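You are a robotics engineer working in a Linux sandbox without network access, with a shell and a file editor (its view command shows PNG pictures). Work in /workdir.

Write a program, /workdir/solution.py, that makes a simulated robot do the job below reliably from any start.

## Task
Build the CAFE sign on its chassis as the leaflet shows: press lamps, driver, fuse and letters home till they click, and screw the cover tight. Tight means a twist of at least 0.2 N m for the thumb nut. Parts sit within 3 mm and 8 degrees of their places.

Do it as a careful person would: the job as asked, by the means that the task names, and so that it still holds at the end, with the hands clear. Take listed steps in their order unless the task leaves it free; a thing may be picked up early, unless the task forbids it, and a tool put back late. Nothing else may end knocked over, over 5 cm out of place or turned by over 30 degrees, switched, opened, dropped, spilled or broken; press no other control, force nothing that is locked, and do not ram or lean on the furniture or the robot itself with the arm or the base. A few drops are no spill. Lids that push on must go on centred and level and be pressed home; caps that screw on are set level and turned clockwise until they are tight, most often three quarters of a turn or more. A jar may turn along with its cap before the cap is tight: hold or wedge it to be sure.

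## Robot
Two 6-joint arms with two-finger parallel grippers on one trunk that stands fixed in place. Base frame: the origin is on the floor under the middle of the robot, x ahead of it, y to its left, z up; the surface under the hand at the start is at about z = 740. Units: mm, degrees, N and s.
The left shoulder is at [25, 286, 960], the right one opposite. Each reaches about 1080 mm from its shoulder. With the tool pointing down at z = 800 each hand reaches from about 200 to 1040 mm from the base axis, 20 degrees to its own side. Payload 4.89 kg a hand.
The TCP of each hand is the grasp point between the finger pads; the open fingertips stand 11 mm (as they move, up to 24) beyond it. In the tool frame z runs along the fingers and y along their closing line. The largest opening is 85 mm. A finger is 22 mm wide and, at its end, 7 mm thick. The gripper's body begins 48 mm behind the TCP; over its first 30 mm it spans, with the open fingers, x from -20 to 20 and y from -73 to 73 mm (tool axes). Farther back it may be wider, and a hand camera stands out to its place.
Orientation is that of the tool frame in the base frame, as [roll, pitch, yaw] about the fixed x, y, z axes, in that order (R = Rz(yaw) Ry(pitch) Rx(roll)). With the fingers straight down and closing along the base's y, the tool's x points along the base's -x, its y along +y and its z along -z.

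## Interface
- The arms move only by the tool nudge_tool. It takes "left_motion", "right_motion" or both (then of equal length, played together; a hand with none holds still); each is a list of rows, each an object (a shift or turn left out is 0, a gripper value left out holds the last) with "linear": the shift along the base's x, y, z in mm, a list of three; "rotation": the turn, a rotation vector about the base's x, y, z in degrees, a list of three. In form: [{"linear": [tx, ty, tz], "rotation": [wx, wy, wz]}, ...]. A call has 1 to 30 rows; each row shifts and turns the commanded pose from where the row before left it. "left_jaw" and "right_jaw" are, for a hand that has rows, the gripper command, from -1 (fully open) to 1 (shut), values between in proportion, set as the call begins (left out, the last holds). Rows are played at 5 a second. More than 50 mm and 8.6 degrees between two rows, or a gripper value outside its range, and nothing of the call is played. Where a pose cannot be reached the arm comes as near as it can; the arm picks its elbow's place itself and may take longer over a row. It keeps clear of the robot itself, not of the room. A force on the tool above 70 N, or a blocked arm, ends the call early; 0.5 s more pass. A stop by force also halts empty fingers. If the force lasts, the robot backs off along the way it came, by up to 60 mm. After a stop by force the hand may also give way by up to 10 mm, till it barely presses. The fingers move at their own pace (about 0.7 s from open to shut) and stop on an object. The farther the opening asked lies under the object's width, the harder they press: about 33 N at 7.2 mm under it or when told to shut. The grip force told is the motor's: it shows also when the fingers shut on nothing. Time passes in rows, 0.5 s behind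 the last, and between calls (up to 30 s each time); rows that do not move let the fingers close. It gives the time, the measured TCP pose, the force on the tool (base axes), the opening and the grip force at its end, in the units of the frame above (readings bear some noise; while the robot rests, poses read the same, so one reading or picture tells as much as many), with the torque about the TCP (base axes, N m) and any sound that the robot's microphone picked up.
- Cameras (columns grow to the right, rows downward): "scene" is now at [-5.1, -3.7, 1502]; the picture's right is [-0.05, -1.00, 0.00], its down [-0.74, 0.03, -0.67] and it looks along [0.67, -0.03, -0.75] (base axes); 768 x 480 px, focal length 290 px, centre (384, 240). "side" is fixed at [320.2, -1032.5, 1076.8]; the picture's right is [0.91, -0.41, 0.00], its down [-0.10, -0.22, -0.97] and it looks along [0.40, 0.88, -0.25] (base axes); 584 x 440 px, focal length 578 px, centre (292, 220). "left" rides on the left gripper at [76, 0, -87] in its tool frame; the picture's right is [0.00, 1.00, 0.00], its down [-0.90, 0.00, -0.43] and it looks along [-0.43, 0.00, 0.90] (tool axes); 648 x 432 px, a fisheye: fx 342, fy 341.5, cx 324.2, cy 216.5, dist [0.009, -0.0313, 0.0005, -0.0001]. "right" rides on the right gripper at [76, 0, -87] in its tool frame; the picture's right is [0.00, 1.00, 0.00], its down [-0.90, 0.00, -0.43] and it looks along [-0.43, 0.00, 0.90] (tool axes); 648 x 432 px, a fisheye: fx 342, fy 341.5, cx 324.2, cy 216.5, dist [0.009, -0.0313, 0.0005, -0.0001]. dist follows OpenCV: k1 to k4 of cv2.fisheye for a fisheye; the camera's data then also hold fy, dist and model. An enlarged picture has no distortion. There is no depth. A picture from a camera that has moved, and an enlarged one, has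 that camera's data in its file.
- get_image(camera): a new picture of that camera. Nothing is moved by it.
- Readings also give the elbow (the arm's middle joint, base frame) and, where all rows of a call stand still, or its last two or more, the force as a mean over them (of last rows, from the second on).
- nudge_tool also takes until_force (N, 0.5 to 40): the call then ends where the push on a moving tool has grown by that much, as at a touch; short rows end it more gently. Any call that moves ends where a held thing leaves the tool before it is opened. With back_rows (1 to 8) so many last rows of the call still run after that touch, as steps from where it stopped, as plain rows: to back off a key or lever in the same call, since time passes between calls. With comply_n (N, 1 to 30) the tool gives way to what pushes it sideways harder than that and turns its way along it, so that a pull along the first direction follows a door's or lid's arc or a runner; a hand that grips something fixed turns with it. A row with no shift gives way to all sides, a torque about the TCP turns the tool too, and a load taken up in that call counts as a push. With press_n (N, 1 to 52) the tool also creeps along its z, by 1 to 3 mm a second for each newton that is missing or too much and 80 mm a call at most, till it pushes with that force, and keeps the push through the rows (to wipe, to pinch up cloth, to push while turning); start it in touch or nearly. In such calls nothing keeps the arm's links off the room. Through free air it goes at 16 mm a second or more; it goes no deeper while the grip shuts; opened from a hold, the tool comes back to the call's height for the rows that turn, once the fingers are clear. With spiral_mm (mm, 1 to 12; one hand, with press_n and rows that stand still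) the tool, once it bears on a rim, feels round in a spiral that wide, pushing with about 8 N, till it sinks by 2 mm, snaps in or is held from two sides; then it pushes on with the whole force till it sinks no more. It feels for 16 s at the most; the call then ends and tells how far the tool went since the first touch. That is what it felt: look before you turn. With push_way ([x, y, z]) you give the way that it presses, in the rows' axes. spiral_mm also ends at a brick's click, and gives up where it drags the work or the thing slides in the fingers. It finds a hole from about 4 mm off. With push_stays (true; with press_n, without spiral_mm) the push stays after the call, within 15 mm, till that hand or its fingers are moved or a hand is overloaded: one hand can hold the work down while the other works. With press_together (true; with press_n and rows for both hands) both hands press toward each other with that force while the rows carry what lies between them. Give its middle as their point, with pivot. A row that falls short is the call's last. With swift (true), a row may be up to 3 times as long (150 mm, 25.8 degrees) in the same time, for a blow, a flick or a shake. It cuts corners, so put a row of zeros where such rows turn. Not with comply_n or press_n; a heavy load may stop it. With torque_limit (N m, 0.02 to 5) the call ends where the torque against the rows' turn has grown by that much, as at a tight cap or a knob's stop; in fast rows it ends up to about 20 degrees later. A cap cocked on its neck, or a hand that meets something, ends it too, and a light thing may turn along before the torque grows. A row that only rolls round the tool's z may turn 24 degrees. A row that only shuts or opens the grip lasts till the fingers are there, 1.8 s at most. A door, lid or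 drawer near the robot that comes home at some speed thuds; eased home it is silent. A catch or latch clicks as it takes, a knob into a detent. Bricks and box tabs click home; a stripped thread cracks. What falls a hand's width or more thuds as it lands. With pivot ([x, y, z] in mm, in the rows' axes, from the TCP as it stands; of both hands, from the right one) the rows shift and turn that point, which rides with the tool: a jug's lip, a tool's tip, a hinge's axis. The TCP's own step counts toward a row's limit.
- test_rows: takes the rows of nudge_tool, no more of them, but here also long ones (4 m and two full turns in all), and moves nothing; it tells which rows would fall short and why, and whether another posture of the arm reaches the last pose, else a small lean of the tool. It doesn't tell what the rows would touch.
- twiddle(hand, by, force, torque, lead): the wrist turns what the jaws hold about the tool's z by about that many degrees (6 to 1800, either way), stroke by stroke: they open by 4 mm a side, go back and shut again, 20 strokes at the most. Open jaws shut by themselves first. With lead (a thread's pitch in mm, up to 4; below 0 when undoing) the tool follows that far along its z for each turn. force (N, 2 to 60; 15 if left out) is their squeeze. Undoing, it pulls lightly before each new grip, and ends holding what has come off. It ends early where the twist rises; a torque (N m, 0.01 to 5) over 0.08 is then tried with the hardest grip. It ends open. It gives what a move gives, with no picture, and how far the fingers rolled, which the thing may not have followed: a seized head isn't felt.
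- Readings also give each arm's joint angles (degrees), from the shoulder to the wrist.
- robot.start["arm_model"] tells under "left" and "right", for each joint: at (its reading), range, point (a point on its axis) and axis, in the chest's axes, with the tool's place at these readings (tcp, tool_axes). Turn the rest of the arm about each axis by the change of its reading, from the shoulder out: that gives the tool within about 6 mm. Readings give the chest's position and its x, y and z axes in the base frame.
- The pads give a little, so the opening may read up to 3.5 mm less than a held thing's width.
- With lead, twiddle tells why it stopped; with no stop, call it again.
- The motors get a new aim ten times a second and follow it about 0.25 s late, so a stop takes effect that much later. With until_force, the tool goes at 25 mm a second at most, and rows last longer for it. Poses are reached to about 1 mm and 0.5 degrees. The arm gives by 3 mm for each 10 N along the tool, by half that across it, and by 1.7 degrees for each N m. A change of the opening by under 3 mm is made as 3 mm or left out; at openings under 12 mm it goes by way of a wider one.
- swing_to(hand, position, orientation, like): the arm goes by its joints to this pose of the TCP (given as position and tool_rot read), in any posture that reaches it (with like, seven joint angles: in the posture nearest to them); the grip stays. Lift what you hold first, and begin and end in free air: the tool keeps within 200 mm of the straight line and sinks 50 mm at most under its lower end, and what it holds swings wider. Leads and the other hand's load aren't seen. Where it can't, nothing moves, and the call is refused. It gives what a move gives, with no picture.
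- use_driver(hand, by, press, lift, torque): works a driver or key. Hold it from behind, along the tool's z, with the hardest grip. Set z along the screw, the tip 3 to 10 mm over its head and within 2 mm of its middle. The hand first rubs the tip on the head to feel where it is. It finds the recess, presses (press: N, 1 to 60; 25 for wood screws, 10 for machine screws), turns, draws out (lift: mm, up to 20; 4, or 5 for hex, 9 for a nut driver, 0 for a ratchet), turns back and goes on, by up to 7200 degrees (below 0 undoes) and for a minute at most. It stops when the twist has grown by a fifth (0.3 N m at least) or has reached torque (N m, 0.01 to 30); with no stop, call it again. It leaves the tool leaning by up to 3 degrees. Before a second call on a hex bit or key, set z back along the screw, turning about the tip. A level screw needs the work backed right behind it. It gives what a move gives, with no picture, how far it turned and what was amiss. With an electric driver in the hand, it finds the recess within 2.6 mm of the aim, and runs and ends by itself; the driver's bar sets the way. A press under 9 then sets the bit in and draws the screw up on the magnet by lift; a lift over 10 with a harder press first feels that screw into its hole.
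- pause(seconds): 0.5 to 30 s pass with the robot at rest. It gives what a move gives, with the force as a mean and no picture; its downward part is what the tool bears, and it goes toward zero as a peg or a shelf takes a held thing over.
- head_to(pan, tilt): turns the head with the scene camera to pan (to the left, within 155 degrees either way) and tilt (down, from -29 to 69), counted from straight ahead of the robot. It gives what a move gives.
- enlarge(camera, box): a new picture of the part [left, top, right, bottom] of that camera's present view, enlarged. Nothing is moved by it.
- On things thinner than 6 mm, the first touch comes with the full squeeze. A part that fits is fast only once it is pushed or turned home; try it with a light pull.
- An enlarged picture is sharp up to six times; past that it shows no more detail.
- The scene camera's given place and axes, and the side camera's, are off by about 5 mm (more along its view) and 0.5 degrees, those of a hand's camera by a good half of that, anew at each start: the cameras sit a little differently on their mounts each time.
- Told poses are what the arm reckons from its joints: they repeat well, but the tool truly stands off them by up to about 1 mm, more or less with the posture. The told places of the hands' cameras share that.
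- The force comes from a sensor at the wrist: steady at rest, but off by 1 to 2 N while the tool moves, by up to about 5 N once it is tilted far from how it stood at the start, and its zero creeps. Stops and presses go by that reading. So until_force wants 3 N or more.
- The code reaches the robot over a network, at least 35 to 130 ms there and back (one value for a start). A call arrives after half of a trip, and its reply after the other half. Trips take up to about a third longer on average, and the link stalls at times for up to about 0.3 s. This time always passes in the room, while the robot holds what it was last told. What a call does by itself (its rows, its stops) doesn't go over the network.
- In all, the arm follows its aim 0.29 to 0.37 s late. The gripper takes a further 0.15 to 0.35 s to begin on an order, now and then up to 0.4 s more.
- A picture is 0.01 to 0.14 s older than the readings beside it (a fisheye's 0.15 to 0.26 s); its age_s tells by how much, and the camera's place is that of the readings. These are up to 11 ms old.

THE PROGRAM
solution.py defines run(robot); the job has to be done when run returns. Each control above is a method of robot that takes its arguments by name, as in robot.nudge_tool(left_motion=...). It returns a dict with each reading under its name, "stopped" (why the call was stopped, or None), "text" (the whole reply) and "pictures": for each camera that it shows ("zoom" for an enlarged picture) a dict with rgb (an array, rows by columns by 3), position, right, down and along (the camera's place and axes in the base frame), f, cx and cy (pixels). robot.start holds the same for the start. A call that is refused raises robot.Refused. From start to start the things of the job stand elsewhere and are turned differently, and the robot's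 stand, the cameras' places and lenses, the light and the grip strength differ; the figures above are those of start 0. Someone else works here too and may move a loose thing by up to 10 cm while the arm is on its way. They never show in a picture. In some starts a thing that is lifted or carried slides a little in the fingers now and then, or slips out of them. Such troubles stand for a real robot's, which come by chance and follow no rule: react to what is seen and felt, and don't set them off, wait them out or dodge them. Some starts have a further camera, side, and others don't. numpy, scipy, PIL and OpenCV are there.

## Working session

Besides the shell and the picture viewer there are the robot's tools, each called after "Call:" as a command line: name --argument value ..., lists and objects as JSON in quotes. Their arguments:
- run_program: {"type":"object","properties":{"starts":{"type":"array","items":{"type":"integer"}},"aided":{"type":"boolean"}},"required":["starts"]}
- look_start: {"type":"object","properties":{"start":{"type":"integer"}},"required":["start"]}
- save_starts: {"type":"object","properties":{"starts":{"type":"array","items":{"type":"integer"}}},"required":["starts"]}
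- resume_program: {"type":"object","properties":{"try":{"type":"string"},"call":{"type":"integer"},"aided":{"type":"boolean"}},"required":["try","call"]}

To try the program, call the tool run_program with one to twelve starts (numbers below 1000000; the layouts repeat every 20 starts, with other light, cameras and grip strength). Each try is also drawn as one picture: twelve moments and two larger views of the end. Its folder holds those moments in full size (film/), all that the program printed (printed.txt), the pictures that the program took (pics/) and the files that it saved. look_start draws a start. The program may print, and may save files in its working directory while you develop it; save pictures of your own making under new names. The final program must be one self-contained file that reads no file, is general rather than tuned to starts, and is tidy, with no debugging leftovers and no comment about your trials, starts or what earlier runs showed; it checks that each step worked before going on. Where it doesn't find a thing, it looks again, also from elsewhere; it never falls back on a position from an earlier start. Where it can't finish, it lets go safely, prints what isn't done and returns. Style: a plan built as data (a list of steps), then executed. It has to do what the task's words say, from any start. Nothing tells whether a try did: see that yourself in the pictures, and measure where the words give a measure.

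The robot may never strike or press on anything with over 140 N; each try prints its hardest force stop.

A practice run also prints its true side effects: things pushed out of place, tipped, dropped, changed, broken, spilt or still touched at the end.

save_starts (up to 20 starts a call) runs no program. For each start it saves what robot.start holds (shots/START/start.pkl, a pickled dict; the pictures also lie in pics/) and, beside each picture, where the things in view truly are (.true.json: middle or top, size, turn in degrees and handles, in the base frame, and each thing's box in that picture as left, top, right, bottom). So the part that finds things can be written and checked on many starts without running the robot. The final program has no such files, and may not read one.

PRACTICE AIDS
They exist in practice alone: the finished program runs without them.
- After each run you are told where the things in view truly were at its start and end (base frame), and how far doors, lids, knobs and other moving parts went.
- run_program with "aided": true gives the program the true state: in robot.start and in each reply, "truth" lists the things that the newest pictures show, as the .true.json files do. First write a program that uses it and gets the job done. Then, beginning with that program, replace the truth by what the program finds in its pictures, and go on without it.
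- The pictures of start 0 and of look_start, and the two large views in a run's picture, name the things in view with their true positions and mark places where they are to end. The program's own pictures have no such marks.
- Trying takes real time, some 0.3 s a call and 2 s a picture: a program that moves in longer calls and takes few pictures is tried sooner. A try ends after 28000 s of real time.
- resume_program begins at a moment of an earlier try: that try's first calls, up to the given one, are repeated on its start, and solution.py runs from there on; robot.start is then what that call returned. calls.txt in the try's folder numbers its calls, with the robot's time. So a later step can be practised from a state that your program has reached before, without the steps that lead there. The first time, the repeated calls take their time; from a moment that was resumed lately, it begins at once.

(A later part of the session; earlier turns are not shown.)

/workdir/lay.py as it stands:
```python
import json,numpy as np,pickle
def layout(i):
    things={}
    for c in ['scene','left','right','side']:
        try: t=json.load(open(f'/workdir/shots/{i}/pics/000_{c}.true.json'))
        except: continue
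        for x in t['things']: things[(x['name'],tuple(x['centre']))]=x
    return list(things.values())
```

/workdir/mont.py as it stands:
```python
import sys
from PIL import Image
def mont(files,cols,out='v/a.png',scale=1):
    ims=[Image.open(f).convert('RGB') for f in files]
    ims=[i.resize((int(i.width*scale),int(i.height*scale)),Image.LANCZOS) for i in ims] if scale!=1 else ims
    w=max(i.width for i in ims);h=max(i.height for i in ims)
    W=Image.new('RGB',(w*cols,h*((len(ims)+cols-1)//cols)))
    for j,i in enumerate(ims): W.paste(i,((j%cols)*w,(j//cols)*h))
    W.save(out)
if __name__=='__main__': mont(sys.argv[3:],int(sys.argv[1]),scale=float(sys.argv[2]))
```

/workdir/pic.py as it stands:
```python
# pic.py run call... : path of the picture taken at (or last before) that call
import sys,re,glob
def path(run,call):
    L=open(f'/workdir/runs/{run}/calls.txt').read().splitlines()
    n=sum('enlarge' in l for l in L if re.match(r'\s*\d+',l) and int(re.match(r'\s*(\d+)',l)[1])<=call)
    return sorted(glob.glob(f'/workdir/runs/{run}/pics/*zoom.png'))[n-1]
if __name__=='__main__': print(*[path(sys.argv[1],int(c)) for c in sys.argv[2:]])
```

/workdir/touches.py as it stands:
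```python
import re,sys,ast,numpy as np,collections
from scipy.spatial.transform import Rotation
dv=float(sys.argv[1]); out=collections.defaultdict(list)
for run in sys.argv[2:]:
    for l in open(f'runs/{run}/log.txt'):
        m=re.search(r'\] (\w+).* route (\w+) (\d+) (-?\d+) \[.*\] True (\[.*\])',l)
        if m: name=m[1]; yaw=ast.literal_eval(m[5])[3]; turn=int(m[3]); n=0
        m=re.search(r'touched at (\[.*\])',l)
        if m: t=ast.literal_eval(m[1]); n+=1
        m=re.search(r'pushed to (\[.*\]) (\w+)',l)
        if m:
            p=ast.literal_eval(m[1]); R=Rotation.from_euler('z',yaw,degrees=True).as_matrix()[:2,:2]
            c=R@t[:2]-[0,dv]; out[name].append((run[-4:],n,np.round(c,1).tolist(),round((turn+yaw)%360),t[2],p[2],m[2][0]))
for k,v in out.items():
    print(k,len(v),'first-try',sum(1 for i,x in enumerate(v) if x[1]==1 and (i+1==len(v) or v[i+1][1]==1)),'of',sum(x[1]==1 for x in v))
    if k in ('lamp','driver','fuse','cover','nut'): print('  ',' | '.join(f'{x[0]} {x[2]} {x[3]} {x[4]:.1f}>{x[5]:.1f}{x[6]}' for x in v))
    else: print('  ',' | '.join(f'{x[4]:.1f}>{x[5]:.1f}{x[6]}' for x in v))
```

View /workdir/v/a.png

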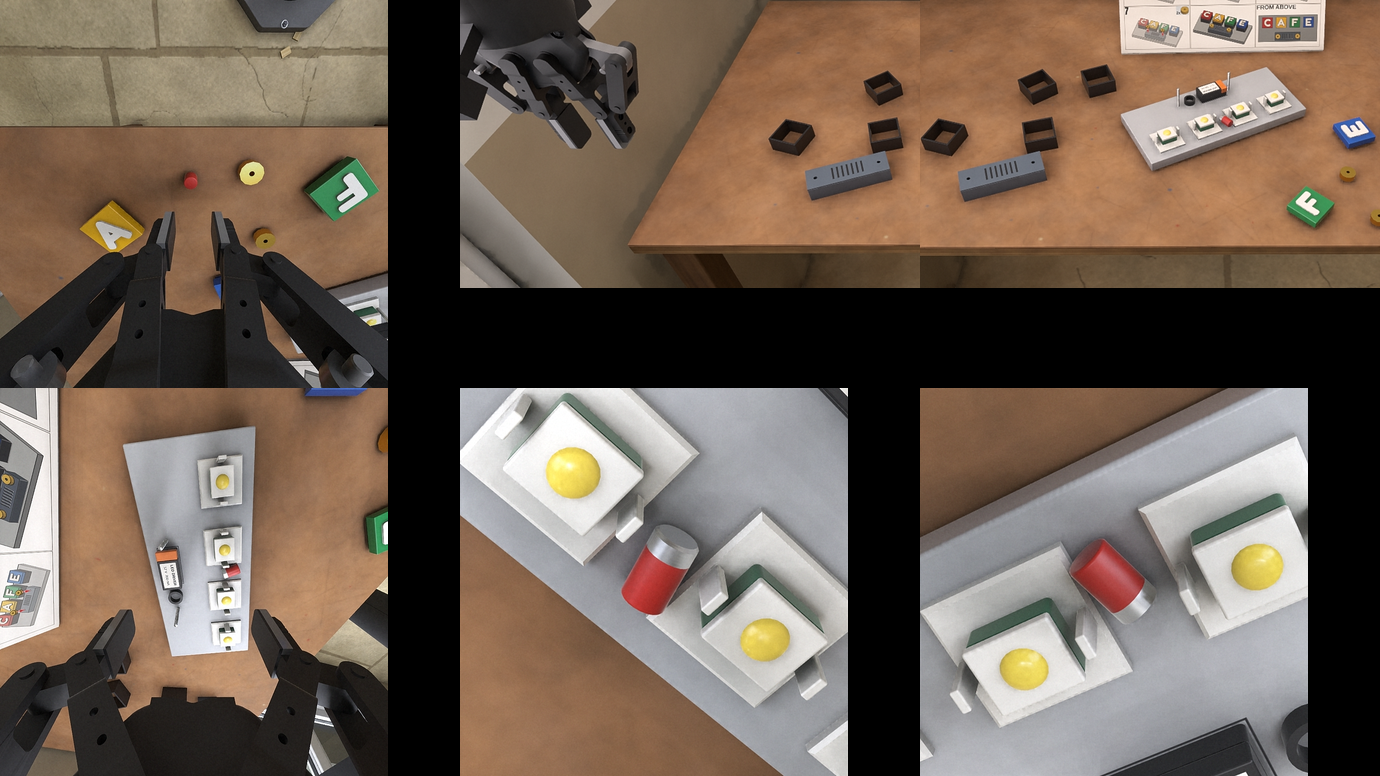

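```bash
cd /workdir && ls runs/016_start401/pics | wc -l; ls runs/016_start401/pics | grep zoom.png | sed -n '1,3p;$p'; grep -c enlarge runs/016_start401/calls.txt; cat an.py | head -30; cat dv.py; sed -n '1000,1002p' runs/016_start401/calls.txt | cut -c1-150
```

```text
816
006_zoom.png
007_zoom.png
008_zoom.png
988_zoom.png
389
from dv import *
import collections
KN={k.name:k for k in (*PARTS,CHASSIS)}
def fits(run):
    out=[];f=open(f'runs/{run}/fits.pkl','rb')
    while True:
        try: out.append(pickle.load(f))
        except EOFError: return out
def records(run):
    """each fit with view, seated list"""
    Z=zooms(run); seated=[]; sign=None; i=0
    for r in fits(run):
        r['path']=Z[r['n']]; r['seated']=list(seated)
        if r['tag']=='sign': sign=r['pose']
        r['sign']=sign
        if r['tag'].startswith('free'):
            rel=inverse(sign)@r['guess']; st=PLAN[i]; i+=1
            r['seat']=st.seat@frame(yaw=yaw_of(rel)); seated.append((st.kind,r['seat'])); r['seated']=list(seated)
            last['seated']=list(seated)
        last=r
        yield r
def view(r): return View(load(r['path']),r['mount'])
def sign_solids(r): return CHASSIS.solids+[s.placed(p) for k,p in r['seated'] for s in k.solids]
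def screens(r):
    b=[(s,r['tool']) for s in hand_solids(round(r['w']))[3:]]
    if r['load'] and r['tag']=='sign': b+=[(s,r['tool']@r['load'][1]) for s in KN[r['load'][0]].solids]
    return b
def residuals(v,solids,pose,scr,reach,spacing,stats,tag):
    o=Outline(v,solids,pose,scr,spacing); e=o.trace(pose,reach); err=-e.errors(pose)
    for p,x,sc in zip(e.points,err,e.scale):
import glob,json,pickle,time,sys
from core import *
from dev import load
from lay import layout
from PIL import Image
I=np.eye(4)
def zooms(run): return sorted(glob.glob(f'/workdir/runs/{run}/pics/*zoom.png'))
def own(kind): return [(s,I) for s in kind.solids]
def toolof(view): # tool pose from told camera
    C=np.eye(4); C[:3,:3]=np.array([[0,1,0],[-.9033,0,-.429],[-.429,0,.9033]]).T; C[:3,3]=[76.5,0,-86.6]
    return view.told@inverse(C)
def hand(tool,w): return [(s,tool) for s in hand_solids(w)[3:]]
def draw(view,items,screens=(),reach=1.0,img=None):
    im=np.ascontiguousarray(view.rgb.clip(0,255).astype(np.uint8)) if img is None else img
    for body,pose,scr in items:
        p,_,_=outline_of(view,body,pose,scr,1.5)
        for u in view.project(p): cv2.circle(im,(int(round(u[0]*16)),int(round(u[1]*16))),12,(255,0,255),-1,cv2.LINE_AA,4)
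    return im
def save(ims,cols,scale=1,out='/workdir/v/a.png'):
    ims=[cv2.resize(np.asarray(i).clip(0,255).astype(np.uint8),None,fx=scale,fy=scale,interpolation=cv2.INTER_AREA) for i in ims]
    w=max(i.shape[1] for i in ims);h=max(i.shape[0] for i in ims)
    W=Image.new('RGB',(w*cols,h*((len(ims)+cols-1)//cols)))
    for j,i in enumerate(ims): W.paste(Image.fromarray(i),((j%cols)*w,(j//cols)*h))
    W.save(out)
def six(T): return np.round(np.r_[T[:3,3],Rotation.from_matrix(T[:3,:3]).as_euler('xyz',degrees=True)[::-1]],2)
def calib(views,pose,body,reaches=(6,3,1.5,.8,.6),w=85):
    mount=I; guess=pose
    for reach in reaches:
        for v in views: v.pose=v.told@mount
        E=[trace(v,body,pose,reach,hand(toolof(v),w),2.0) for v in views]
        c=solve(lambda c:np.concatenate([e.errors(guess@frame(c[0],c[1],0,c[2]),e.view.told@frame(*c[3:])) for e in E]),[10,10,3,3,3,3,.4,.4,.4],reach/5)
        pose=guess@frame(c[0],c[1],0,c[2]); mount=frame(*c[3:])
    for v in views: v.pose=v.told@mount
    return pose,mount,E
1000 1940.6 s nudge_tool
1001 1940.6 s enlarge
1002 1944.2 s nudge_tool
```

```bash
cd /workdir && sed -i "s|sorted(glob.glob(f'/workdir/runs/{run}/pics/\*zoom.png'))|sorted(glob.glob(f'/workdir/runs/{run}/pics/*zoom.png'),key=lambda p:int(p.split('/')[-1].split('_')[0]))|" pic.py dv.py && python3 mont.py 3 0.6 $(python3 pic.py 016_start401 998 1001 1004 1029 1032 1035)
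```

```text
(no output)
```

View /workdir/v/a.png

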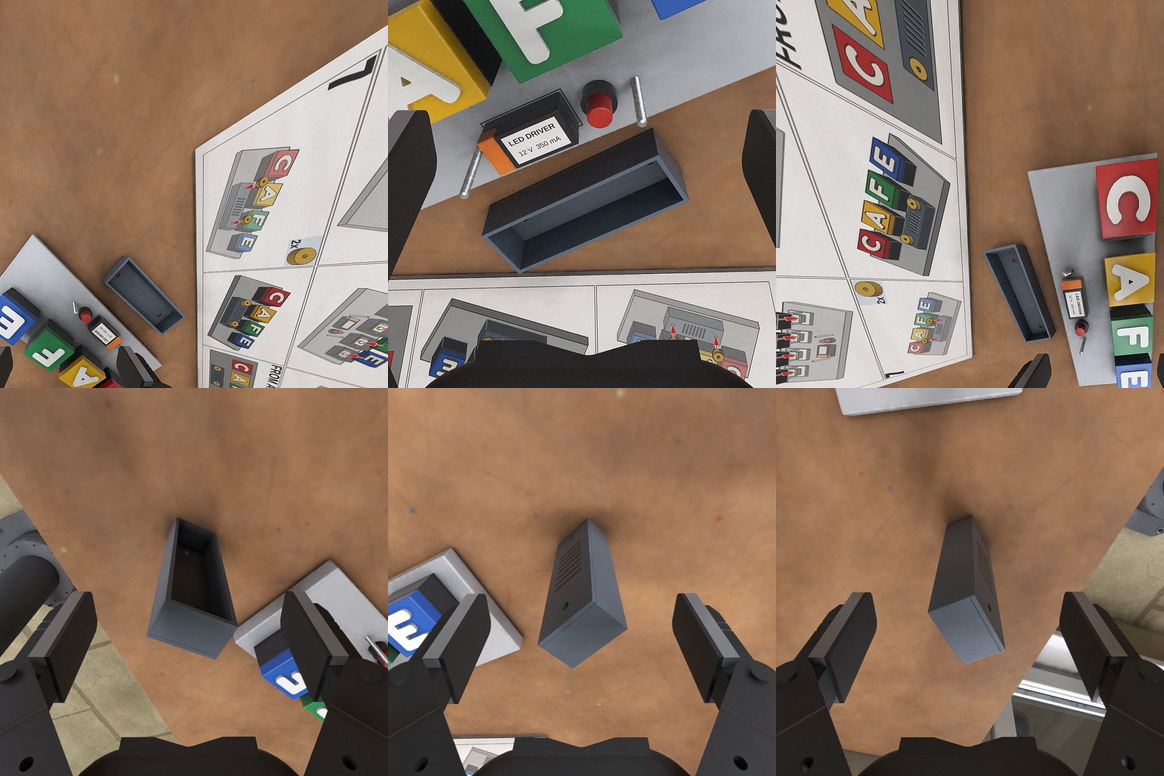

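```bash
cd /workdir && grep -h "survey" runs/016_start401/log.txt | cut -c1-75 | tail -9; echo; awk -F'[][ ]' '$2>=1064 && $2<=1116' runs/016_start401/log.txt | grep -v "survey" | sed 's/ [0-9]*s [0-9]*r\]/]/; s/  */ /g' | cut -c1-200 | head -24; echo; awk -F'[][ ]' '$2>=532 && $2<=545' runs/016_start402/log.txt | sed 's/ [0-9]*s [0-9]*r\]/]/; s/  */ /g' | cut -c1-330 ; echo;  awk -F'[][ ]' '$2>=241 && $2<=258' runs/016_start403/log.txt | sed 's/ [0-9]*s [0-9]*r\]/]/; s/  */ /g' | cut -c1-250
```

```text
[546 1047s 1378r] survey [826.2, -48.12, 740.0, 116.5, 0.0, 0.0] 0.72 wall 
[668 1287s 1661r] survey [826.48, -48.24, 740.0, 116.6, 0.0, 0.0] 0.76 wall
[737 1405s 1806r] survey [826.53, -48.29, 740.0, 116.55, 0.0, 0.0] 0.74 wal
[838 1592s 2047r] survey [826.62, -48.34, 740.0, 116.49, 0.0, 0.0] 0.74 wal
[986 1902s 2378r] survey [827.08, -49.16, 740.0, 116.47, 0.0, 0.0] 0.73 wal
[1119 2184s 2700r] survey [929.92, 3.06, 740.0, 74.94, 0.0, 0.0] 0.72 wall 
[1148 2253s 2787r] survey [929.9, 3.04, 740.0, 74.97, 0.0, 0.0] 0.72 wall 6
[1333 2694s 3438r] survey [929.74, 3.12, 740.0, 74.99, 0.0, 0.0] 0.7 wall 6
[1522 3137s 4094r] survey [929.83, 3.09, 740.0, 74.96, 0.0, 0.0] 0.69 wall 

[1064] hunt cover [689. 191. 755.] 70.52 -> [689.4 191.9 754.7] up [ 0.01 0. -1. ] score 1.89
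[1064] righting left 56 14 [-5.6 0. 54.8] [ 28. 44. 134.] [689.63, 191.85, 767.01, 179.8, 33.49, 179.75] [690.0, 192.0, 740.0, 45.0, 0.0, 0.0] 34.93
[1065] . l 18 [-9.8, 28.3, -56.4] {'t_jaw': -0.36} -> [689.8, 191.7, 838.8] [179.6, 33.2, -179.9] F [1.6, 1.3, 1.0] T [-0.25, 0.33, -0.05] w 58.0 
[1066] . l 1 [-0.2, 0.0, -41.4] {} -> [689.9, 191.5, 797.4] [179.6, 33.7, 179.6] F [2.0, 1.1, 1.1] T [-0.25, 0.38, -0.04] w 58.0 
[1067] . l 7 [-0.3, 0.4, -30.4] {'force': 5.0} -> [690.0, 192.7, 767.4] [179.6, 33.7, 179.6] F [1.5, 0.9, 1.6] T [-0.2, 0.37, -0.02] w 58.0 
[1068] . l 1 [0.0, 0.0, 0.0] {'t_jaw': 1.0} -> [689.9, 192.7, 767.3] [179.6, 33.5, 179.6] F [1.4, 1.0, 0.9] T [-0.2, 0.28, -0.03] w 44.0 
[1069] . l 3 [0.0, 0.0, 76.0] {} -> [690.2, 192.5, 842.9] [179.6, 33.4, 179.6] F [1.9, 0.8, 0.4] T [-0.19, 0.36, -0.03] w 44.0 
[1070] . l 17 [8.7, 8.4, 39.7] {} -> [698.5, 201.1, 883.2] [179.9, -56.0, -134.6] F [-2.2, -0.3, 0.5] T [0.04, -0.32, 0.1] w 44.0 
[1071] . l 1 [0.4, -0.2, -42.6] {} -> [701.7, 201.7, 852.7] [-179.6, -56.4, -135.2] F [0.7, -1.3, 34.9] T [-0.1, -0.08, 0.12] w 44.0 
[1072] . l 1 [-2.8, -0.8, -12.1] {} -> [699.2, 200.8, 840.6] [-179.5, -56.0, -135.5] F [1.9, -0.6, 33.6] T [-0.18, -0.08, 0.08] w 44.0 
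[1073] . l 6 [-0.3, 0.1, -27.0] {'force': 5.0} -> [699.0, 200.7, 835.7] [-179.9, -55.8, -135.3] F [-2.2, -0.3, -0.1] T [0.04, -0.31, 0.1] w 44.0 stopped in row 3 (left hand): the force on the tool cha
[1073] TROUBLE something lies where the cover was to be set down
[1074] . l 2 [0.0, 0.0, 47.1] {} -> [699.4, 201.0, 883.0] [-179.9, -55.9, -135.3] F [-2.2, 0.3, -0.3] T [-0.03, -0.3, 0.13] w 44.0 
[1075] . l 37 [-2.3, -337.9, -0.4] {} -> [696.3, -72.1, 891.1] [158.7, -28.3, 84.6] F [2.0, 0.7, 0.8] T [-0.26, 0.41, 0.07] w 44.0 
[1076] . l 37 [-2.3, -337.9, -0.4] {} -> [695.3, -136.7, 883.2] [-179.8, -56.2, 45.0] F [3.2, 0.7, 0.4] T [-0.32, 0.49, 0.21] w 44.0 
[1077] . l 1 [1.8, -0.2, -42.6] {} -> [697.3, -136.1, 840.7] [179.9, -56.1, 44.7] F [2.9, 0.8, 1.3] T [-0.41, 0.52, 0.16] w 44.0 
[1078] . l 6 [-0.2, -0.8, -27.1] {'force': 5.0} -> [697.6, -136.7, 832.1] [179.9, -56.2, 44.8] F [3.6, 0.7, 2.1] T [-0.37, 0.53, 0.19] w 44.0 stopped in row 4 (left hand): the force on the tool change
[1079] . l 2 [0.0, 0.0, 50.6] {} -> [697.6, -136.7, 882.5] [179.4, -55.8, 45.8] F [2.9, 0.7, 0.8] T [-0.35, 0.48, 0.17] w 44.0 
[1080] . l 2 [-32.5, 63.8, 0.1] {} -> [664.7, -72.4, 883.0] [-179.9, -56.2, 44.7] F [3.4, 0.1, 0.9] T [-0.3, 0.52, 0.28] w 44.0 
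[1081] . l 1 [0.4, -0.5, -42.4] {} -> [665.2, -73.1, 840.1] [180.0, -56.0, 44.8] F [2.7, 0.2, 1.3] T [-0.35, 0.52, 0.21] w 44.0 
[1082] . l 6 [-0.1, 0.2, -26.5] {'force': 5.0} -> [665.6, -73.5, 832.0] [-179.9, -56.1, 44.8] F [2.7, 0.8, 2.6] T [-0.24, 0.5, 0.22] w 44.0 stopped in row 5 (left hand): the force on the tool changed 
[1083] . l 2 [0.0, 0.0, 50.7] {} -> [665.2, -73.3, 882.6] [-179.9, -55.9, 44.8] F [2.8, 0.7, 0.9] T [-0.36, 0.48, 0.17] w 44.0 
[1084] . l 2 [-16.1, -47.6, 0.0] {} -> [648.6, -120.7, 882.6] [-179.9, -56.0, 45.2] F [2.7, 1.2, 0.6] T [-0.38, 0.46, 0.14] w 44.0 
[1085] . l 1 [0.5, -0.2, -42.0] {} -> [649.2, -120.6, 840.0] [-179.9, -56.0, 44.8] F [2.9, 0.6, 1.6] T [-0.41, 0.56, 0.21] w 44.0 

[532] . r 2 [0.0, 0.0, 38.6] {} -> [819.7, -68.0, 833.9] [-180.0, -0.6, -89.9] F [-0.1, 0.0, -0.3] T [0.0, 0.0, -0.02] w 62.9 
[532] DONE collar 2
[532] collar 3 route left 270 0 [829.34, 181.84, 740.0, -0.23, 0.0, 0.0] False [722.0, 144.0, 740.0, 90.0, 0.0, 0.0] 4.9
[533] . r 14 [-439.7, -312.0, 316.1] {} -> [380.1, -379.7, 1149.0] [179.9, -0.2, 179.8] F [-0.5, -0.5, 0.1] T [0.09, -0.04, -0.02] w 62.9 
[534] . l 14 [449.9, -198.5, -317.5] {'t_jaw': -0.6} -> [828.8, 182.3, 832.7] [-179.8, -0.1, 89.9] F [-0.9, -0.6, 0.1] T [0.07, -0.1, 0.01] w 68.5 
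[535] TROUBLE the collar is gone from its place
[536] . l 13 [-448.8, 197.7, 317.3] {} -> [380.6, 379.9, 1149.5] [180.0, 0.2, 179.6] F [-0.8, -0.7, 0.2] T [0.09, -0.08, -0.03] w 68.5 
[540] survey [787.47, -104.89, 740.0, -90.37, 0.0, 0.0] 0.77 wall 574.0 [[1019.45, -77.0, 740.0, -2.27, 22.0, -0.0]] [('cover', 823, 222, 93, 0.86), ('letter C', 928, -113, -129, 0.74), ('letter A', 972, -375, 179, 0.7), ('letter F', 735, -382, -16, 0.77), ('letter E', 851, -378, 111, 0.75), ('collar', 927, 131, 23, 0.81), ('col
[540] collar 3 route left 0 -10 [926.75, 130.78, 740.0, 22.79, 0.0, 0.0] False [722.0, 144.0, 740.0, 0.0, 0.0, 0.0] 5.9
[541] . l 16 [543.9, -250.1, -315.3] {'t_jaw': -0.6} -> [923.7, 130.1, 835.3] [179.5, 9.8, -157.2] F [-1.0, -0.8, 0.5] T [0.07, -0.11, -0.01] w 68.5 
[542] spotted collar [1029.79, 190.41, 740.0, 6.19, 0.0, 0.0] 0.81 expected [926.75, 130.78, 740.0, 22.79, 0.0, 0.0]
[542] spotted collar [928.61, 128.48, 740.0, 22.18, 0.0, 0.0] 0.7 expected [926.75, 130.78, 740.0, 22.79, 0.0, 0.0]
[543] . l 1 [2.6, -2.6, -34.8] {} -> [927.3, 126.7, 799.5] [-179.7, 10.2, -157.6] F [-0.6, -0.4, 0.2] T [0.05, -0.06, 0.01] w 68.5 
[544] . l 6 [-1.0, 0.8, -25.0] {'force': 5.0} -> [926.2, 127.3, 774.2] [-179.7, 10.2, -157.6] F [-1.1, -0.3, 0.6] T [0.02, -0.13, -0.02] w 68.5 
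[545] . l 1 [0.0, 0.0, 0.0] {'t_jaw': 1.0} -> [925.8, 127.3, 774.4] [-179.8, 9.9, -157.6] F [-0.5, -0.9, 0.7] T [0.1, -0.03, 0.0] w 54.0 

[241] . r 2 [0.0, 0.0, 45.1] {} -> [850.1, -31.3, 839.9] [179.9, 0.6, -83.9] F [-0.3, -0.3, -0.1] T [0.06, -0.03, 0.01] w 31.6 
[241] DONE lamp 3
[241] lamp 4 route left 270 0 [622.62, 377.2, 740.0, 119.11, 0.0, 0.0] False [674.0, 0.0, 740.0, 45.0, 0.0, 0.0] 4.9
[242] . r 15 [-470.1, -348.7, 310.1] {} -> [380.6, -378.5, 1149.4] [179.7, 0.3, -179.7] F [-0.4, -0.1, -0.4] T [0.05, -0.04, 0.01] w 31.6 
[243] . l 9 [242.8, -2.3, -311.6] {'t_jaw': 0.01} -> [622.9, 377.0, 838.3] [179.9, -0.4, -150.8] F [-0.1, 0.1, 0.0] T [-0.01, -0.02, 0.0] w 42.4 
[244] spotted lamp [623.41, 376.9, 740.0, 119.36, 0.0, 0.0] 0.75 expected [622.62, 377.2, 740.0, 119.11, 0.0, 0.0]
[245] . l 2 [0.5, -0.1, -45.4] {} -> [623.0, 377.0, 792.6] [-179.8, 0.3, -150.8] F [-0.2, 0.2, 0.9] T [-0.03, -0.03, 0.0] w 42.4 
[246] . l 6 [0.4, -0.1, -25.7] {'force': 5.0} -> [623.9, 377.0, 767.0] [-180.0, -0.2, -150.8] F [0.2, -0.7, 0.7] T [0.09, 0.03, -0.01] w 42.4 
[247] . l 1 [0.0, 0.0, 0.0] {'t_jaw': 1.0} -> [623.8, 377.0, 767.2] [-180.0, -0.1, -150.8] F [0.1, -0.4, 0.4] T [0.06, 0.01, -0.01] w 0.0 
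[248] . l 1 [0.0, 0.0, 0.0] {'t_jaw': 0.01} -> [623.8, 377.0, 767.2] [-180.0, -0.1, -150.8] F [0.1, -0.5, 0.6] T [0.07, 0.01, 0.0] w 41.6 
[248] TROUBLE the fingers missed the lamp
[249] . l 3 [0.0, 0.0, 70.7] {} -> [623.8, 377.0, 837.8] [-180.0, -0.1, -150.8] F [-0.4, 0.6, 0.2] T [-0.08, -0.04, -0.02] w 41.6 
[250] . l 9 [-243.8, 3.0, 312.2] {} -> [380.2, 379.3, 1149.9] [179.9, 0.4, -179.8] F [0.1, 0.7, 0.0] T [-0.1, 0.03, -0.02] w 41.6 
[254] survey [814.5, 1.57, 740.0, -83.8, 0.0, 0.0] 0.83 wall 668.0 [[969.62, -103.0, 740.0, 2.39, 22.0, 0.0]] [('cover', 642, 285, 148, 0.88), ('letter C', 828, -248, -139, 0.82), ('letter A', 664, -138, 179, 0.74), ('letter F', 593, -258, 0, 0.77), 
[254] lamp 4 route left 270 0 [700.99, 369.74, 740.0, 122.33, 0.0, 0.0] False [674.0, 0.0, 740.0, 45.0, 0.0, 0.0] 4.9
[255] . l 10 [320.8, -9.6, -312.0] {'t_jaw': 0.01} -> [701.5, 369.5, 838.2] [179.8, -0.6, -147.5] F [-0.3, 0.2, 0.1] T [-0.04, -0.04, 0.0] w 41.6 
[256] spotted lamp [702.45, 369.89, 740.0, 122.83, 0.0, 0.0] 0.81 expected [700.99, 369.74, 740.0, 122.33, 0.0, 0.0]
[257] . l 2 [1.0, 0.4, -45.3] {} -> [701.7, 369.7, 792.5] [-179.8, 0.0, -147.5] F [0.2, 0.4, 1.7] T [-0.05, 0.02, 0.0] w 41.6 
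[258] . l 6 [0.8, 0.2, -25.6] {'force': 5.0} -> [702.8, 370.0, 766.9] [179.8, 0.2, -147.0] F [-0.1, -0.2, 1.0] T [0.03, -0.02, -0.01] w 41.6 
```

```bash
cd /workdir && grep -h "tight after" runs/01[34]*/log.txt | awk '{printf "%s ",$NF}'; echo; awk -F'[][ ]' '1' runs/014_start207/log.txt | grep -A26 "nut 2 route" | tail -22 | sed 's/ [0-9]*s [0-9]*r\]/]/; s/  */ /g' | cut -c1-260; grep -B3 -A3 "tight after" runs/014_start207/log.txt | tail -7 | cut -c1-420;  python3 touches.py 0 016_start401 016_start402 016_start403 2>&1 | tail -30 | cut -c1-200
```

```text
2200.0 2200.0 2159.0 2203.0 2178.0 2188.0 2162.0 2172.0 2200.0 2172.0 2178.0 2160.0 2202.0 2173.0 
[435] . r 1 [0.0, 0.0, 0.0] {'t_jaw': 1.0} -> [881.3, -187.1, 768.1] [-179.7, 0.3, -149.8] F [0.4, -0.7, 1.1] T [0.12, 0.02, 0.02] w 24.0 
[436] . r 3 [0.0, 0.0, 76.1] {} -> [881.1, -187.3, 843.8] [-179.7, 0.2, -149.9] F [0.7, -1.0, -1.1] T [0.12, 0.09, -0.01] w 24.0 
[437] . r 6 [-107.5, 203.7, 0.3] {} -> [773.4, 17.1, 843.9] [179.6, 0.0, -143.5] F [0.2, -0.6, -0.5] T [0.08, 0.02, 0.0] w 24.0 
[438] fit sign # 97 [-1.97, -0.49, -0.82, 0.39, -0.16, 0.26] q 0.85 [774.51, 83.98, 739.18, -53.43, -0.16, 0.26]
[438] slid? 0.57 0.59
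[438] fit nut # 97 [-0.64, -0.4, -0.03, -0.03, -0.02, 0.0] q 0.57 
[439] fit sign # 98 [1.19, -0.1, -0.45, -0.35, -0.29, 0.23] q 0.9 [775.14, 82.97, 739.55, -53.78, -0.29, 0.23]
[440] fit nut # 99 [-0.24, -0.56, 0.05, -0.04, -0.02, 0.01] q 0.73 
[440] off at hover [0.23, -1.26, 26.16, 0.21, 0.2, 0.7]
[441] . r 2 [-1.0, 1.1, -7.2] {} -> [772.6, 17.7, 837.6] [-179.6, 0.1, -143.9] F [0.2, -0.4, 0.8] T [0.05, 0.02, 0.02] w 24.0 
[442] . r 1 [-0.2, 0.5, -0.9] {} -> [772.9, 18.7, 836.1] [-179.7, 0.1, -143.9] F [0.2, -0.2, 0.4] T [0.01, 0.03, 0.03] w 24.0 
[443] . r 1 [-0.5, -0.5, 0.6] {} -> [772.8, 17.7, 836.9] [-179.7, 0.1, -143.4] F [0.4, -0.4, -0.3] T [0.05, 0.06, 0.0] w 24.0 
[444] . r 14 [-0.4, 0.5, -20.7] {'force': 3.5} -> [772.0, 17.6, 822.8] [-179.4, 0.5, -143.4] F [0.1, -0.4, 0.7] T [0.06, 0.02, 0.03] w 24.0 stopped in row 11 (right hand): the force on the tool changed by as mu 
[444] touched at [-0.45, -0.42, 5.07, 0.31, -0.3, -0.3]
[445] . r 10 [0.0, 0.0, -9.5] {'force': 8} -> [772.0, 17.6, 822.8] [-179.3, 0.5, -143.4] F [0.2, 0.0, 1.3] T [-0.01, 0.0, 0.05] w 24.0 stopped in row 7 (right hand): the force on the tool changed by as muc 
[445] pushed to [-0.45, -0.46, 5.08, 0.31, -0.3, -0.4] False
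[446] . r 4 [0, 0, 0] {'ess_n': 6} -> [772.0, 18.8, 822.8] [-179.5, 0.7, 156.6] F [0.4, 1.5, 3.3] T [0.06, 0.21, 0.04] w 24.0 
[447] . r 1 [0.0, 0.0, 0.0] {} -> [773.0, 18.4, 820.5] [179.3, 0.0, 56.6] F [0.5, -0.8, 0.5] T [0.1, 0.06, 0.01] w 37.1 {'fingers rolled': 1000.0, 'strokes': 7}
[448] . r 1 [0.0, 0.0, 0.0] {} -> [772.8, 18.3, 820.0] [179.6, 0.3, 46.9] F [0.3, -0.7, 0.4] T [0.07, 0.03, 0.01] w 36.5 {'fingers rolled': 910.0, 'strokes': 6}
[449] . r 1 [0.0, 0.0, 0.0] {} -> [772.4, 18.4, 819.7] [-179.3, 0.3, -175.7] F [1.0, -0.2, -0.1] T [0.03, 0.14, 0.02] w 36.5 the twist at the wrist rose to the torque asked for {'fingers rolled': 202.0, 'strokes': 4}
[449] tight after 2172.0
[450] . r 1 [0.0, 0.0, 0.0] {'t_jaw': -0.05} -> [772.4, 18.4, 819.7] [-179.3, 0.3, -175.7] F [0.8, -0.2, -0.1] T [0.03, 0.12, 0.01] w 44.5 
[447 882s 1175r]       . r 1 [0.0, 0.0, 0.0] {} -> [773.0, 18.4, 820.5] [179.3, 0.0, 56.6] F [0.5, -0.8, 0.5] T [0.1, 0.06, 0.01] w 37.1  {'fingers rolled': 1000.0, 'strokes': 7}
[448 947s 1278r]       . r 1 [0.0, 0.0, 0.0] {} -> [772.8, 18.3, 820.0] [179.6, 0.3, 46.9] F [0.3, -0.7, 0.4] T [0.07, 0.03, 0.01] w 36.5  {'fingers rolled': 910.0, 'strokes': 6}
[449 982s 1331r]       . r 1 [0.0, 0.0, 0.0] {} -> [772.4, 18.4, 819.7] [-179.3, 0.3, -175.7] F [1.0, -0.2, -0.1] T [0.03, 0.14, 0.02] w 36.5 the twist at the wrist rose to the torque asked for {'fingers rolled': 202.0, 'strokes': 4}
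[449 982s 1331r]   tight after 2172.0
[450 983s 1333r]       . r 1 [0.0, 0.0, 0.0] {'t_jaw': -0.05} -> [772.4, 18.4, 819.7] [-179.3, 0.3, -175.7] F [0.8, -0.2, -0.1] T [0.03, 0.12, 0.01] w 44.5  
[451 984s 1333r]       . r 1 [0.0, 0.0, 18.4] {} -> [772.2, 18.2, 838.0] [-179.3, 0.3, -175.7] F [0.7, -0.4, -0.4] T [0.04, 0.12, 0.02] w 44.5  
[451 984s 1333r] DONE nut 2
lamp 12 first-try 12 of 12
   t401 [0.4, -0.1] 180 9.1>1.4T | t401 [-0.3, -0.4] 180 5.8>-0.5T | t401 [-0.4, -0.4] 180 6.1>-0.7T | t401 [0.4, -0.5] 180 7.1>0.1T | t402 [0.1, -0.2] 0 6.2>-0.2T | t402 [-0.4, 0.3] 180 6.1>-0.8T | t
driver 3 first-try 3 of 3
   t401 [1.0, 0.3] 0 5.2>1.1F | t402 [0.7, 0.9] 0 1.4>1.3F | t403 [0.6, -0.0] 0 2.3>0.7T
fuse 3 first-try 3 of 3
   t401 [-0.4, 0.4] 180 7.3>-0.7T | t402 [0.2, 0.2] 0 7.3>-0.2T | t403 [0.3, -0.3] 0 7.8>-0.3T
collar 10 first-try 10 of 10
   0.2>0.1F | 2.8>-0.2F | 0.6>0.6F | 1.1>0.8F | 0.9>0.8F | 0.4>0.3F | -0.0>0.1F | 0.7>0.6F | -0.0>-0.0F | -0.3>-0.4F
letter 8 first-try 8 of 8
   1.4>0.3T | 1.7>0.3T | 2.3>1.0T | 1.1>-0.7T | 1.6>0.1T | 2.8>1.6T | 2.2>0.6T | 1.8>0.3T
```

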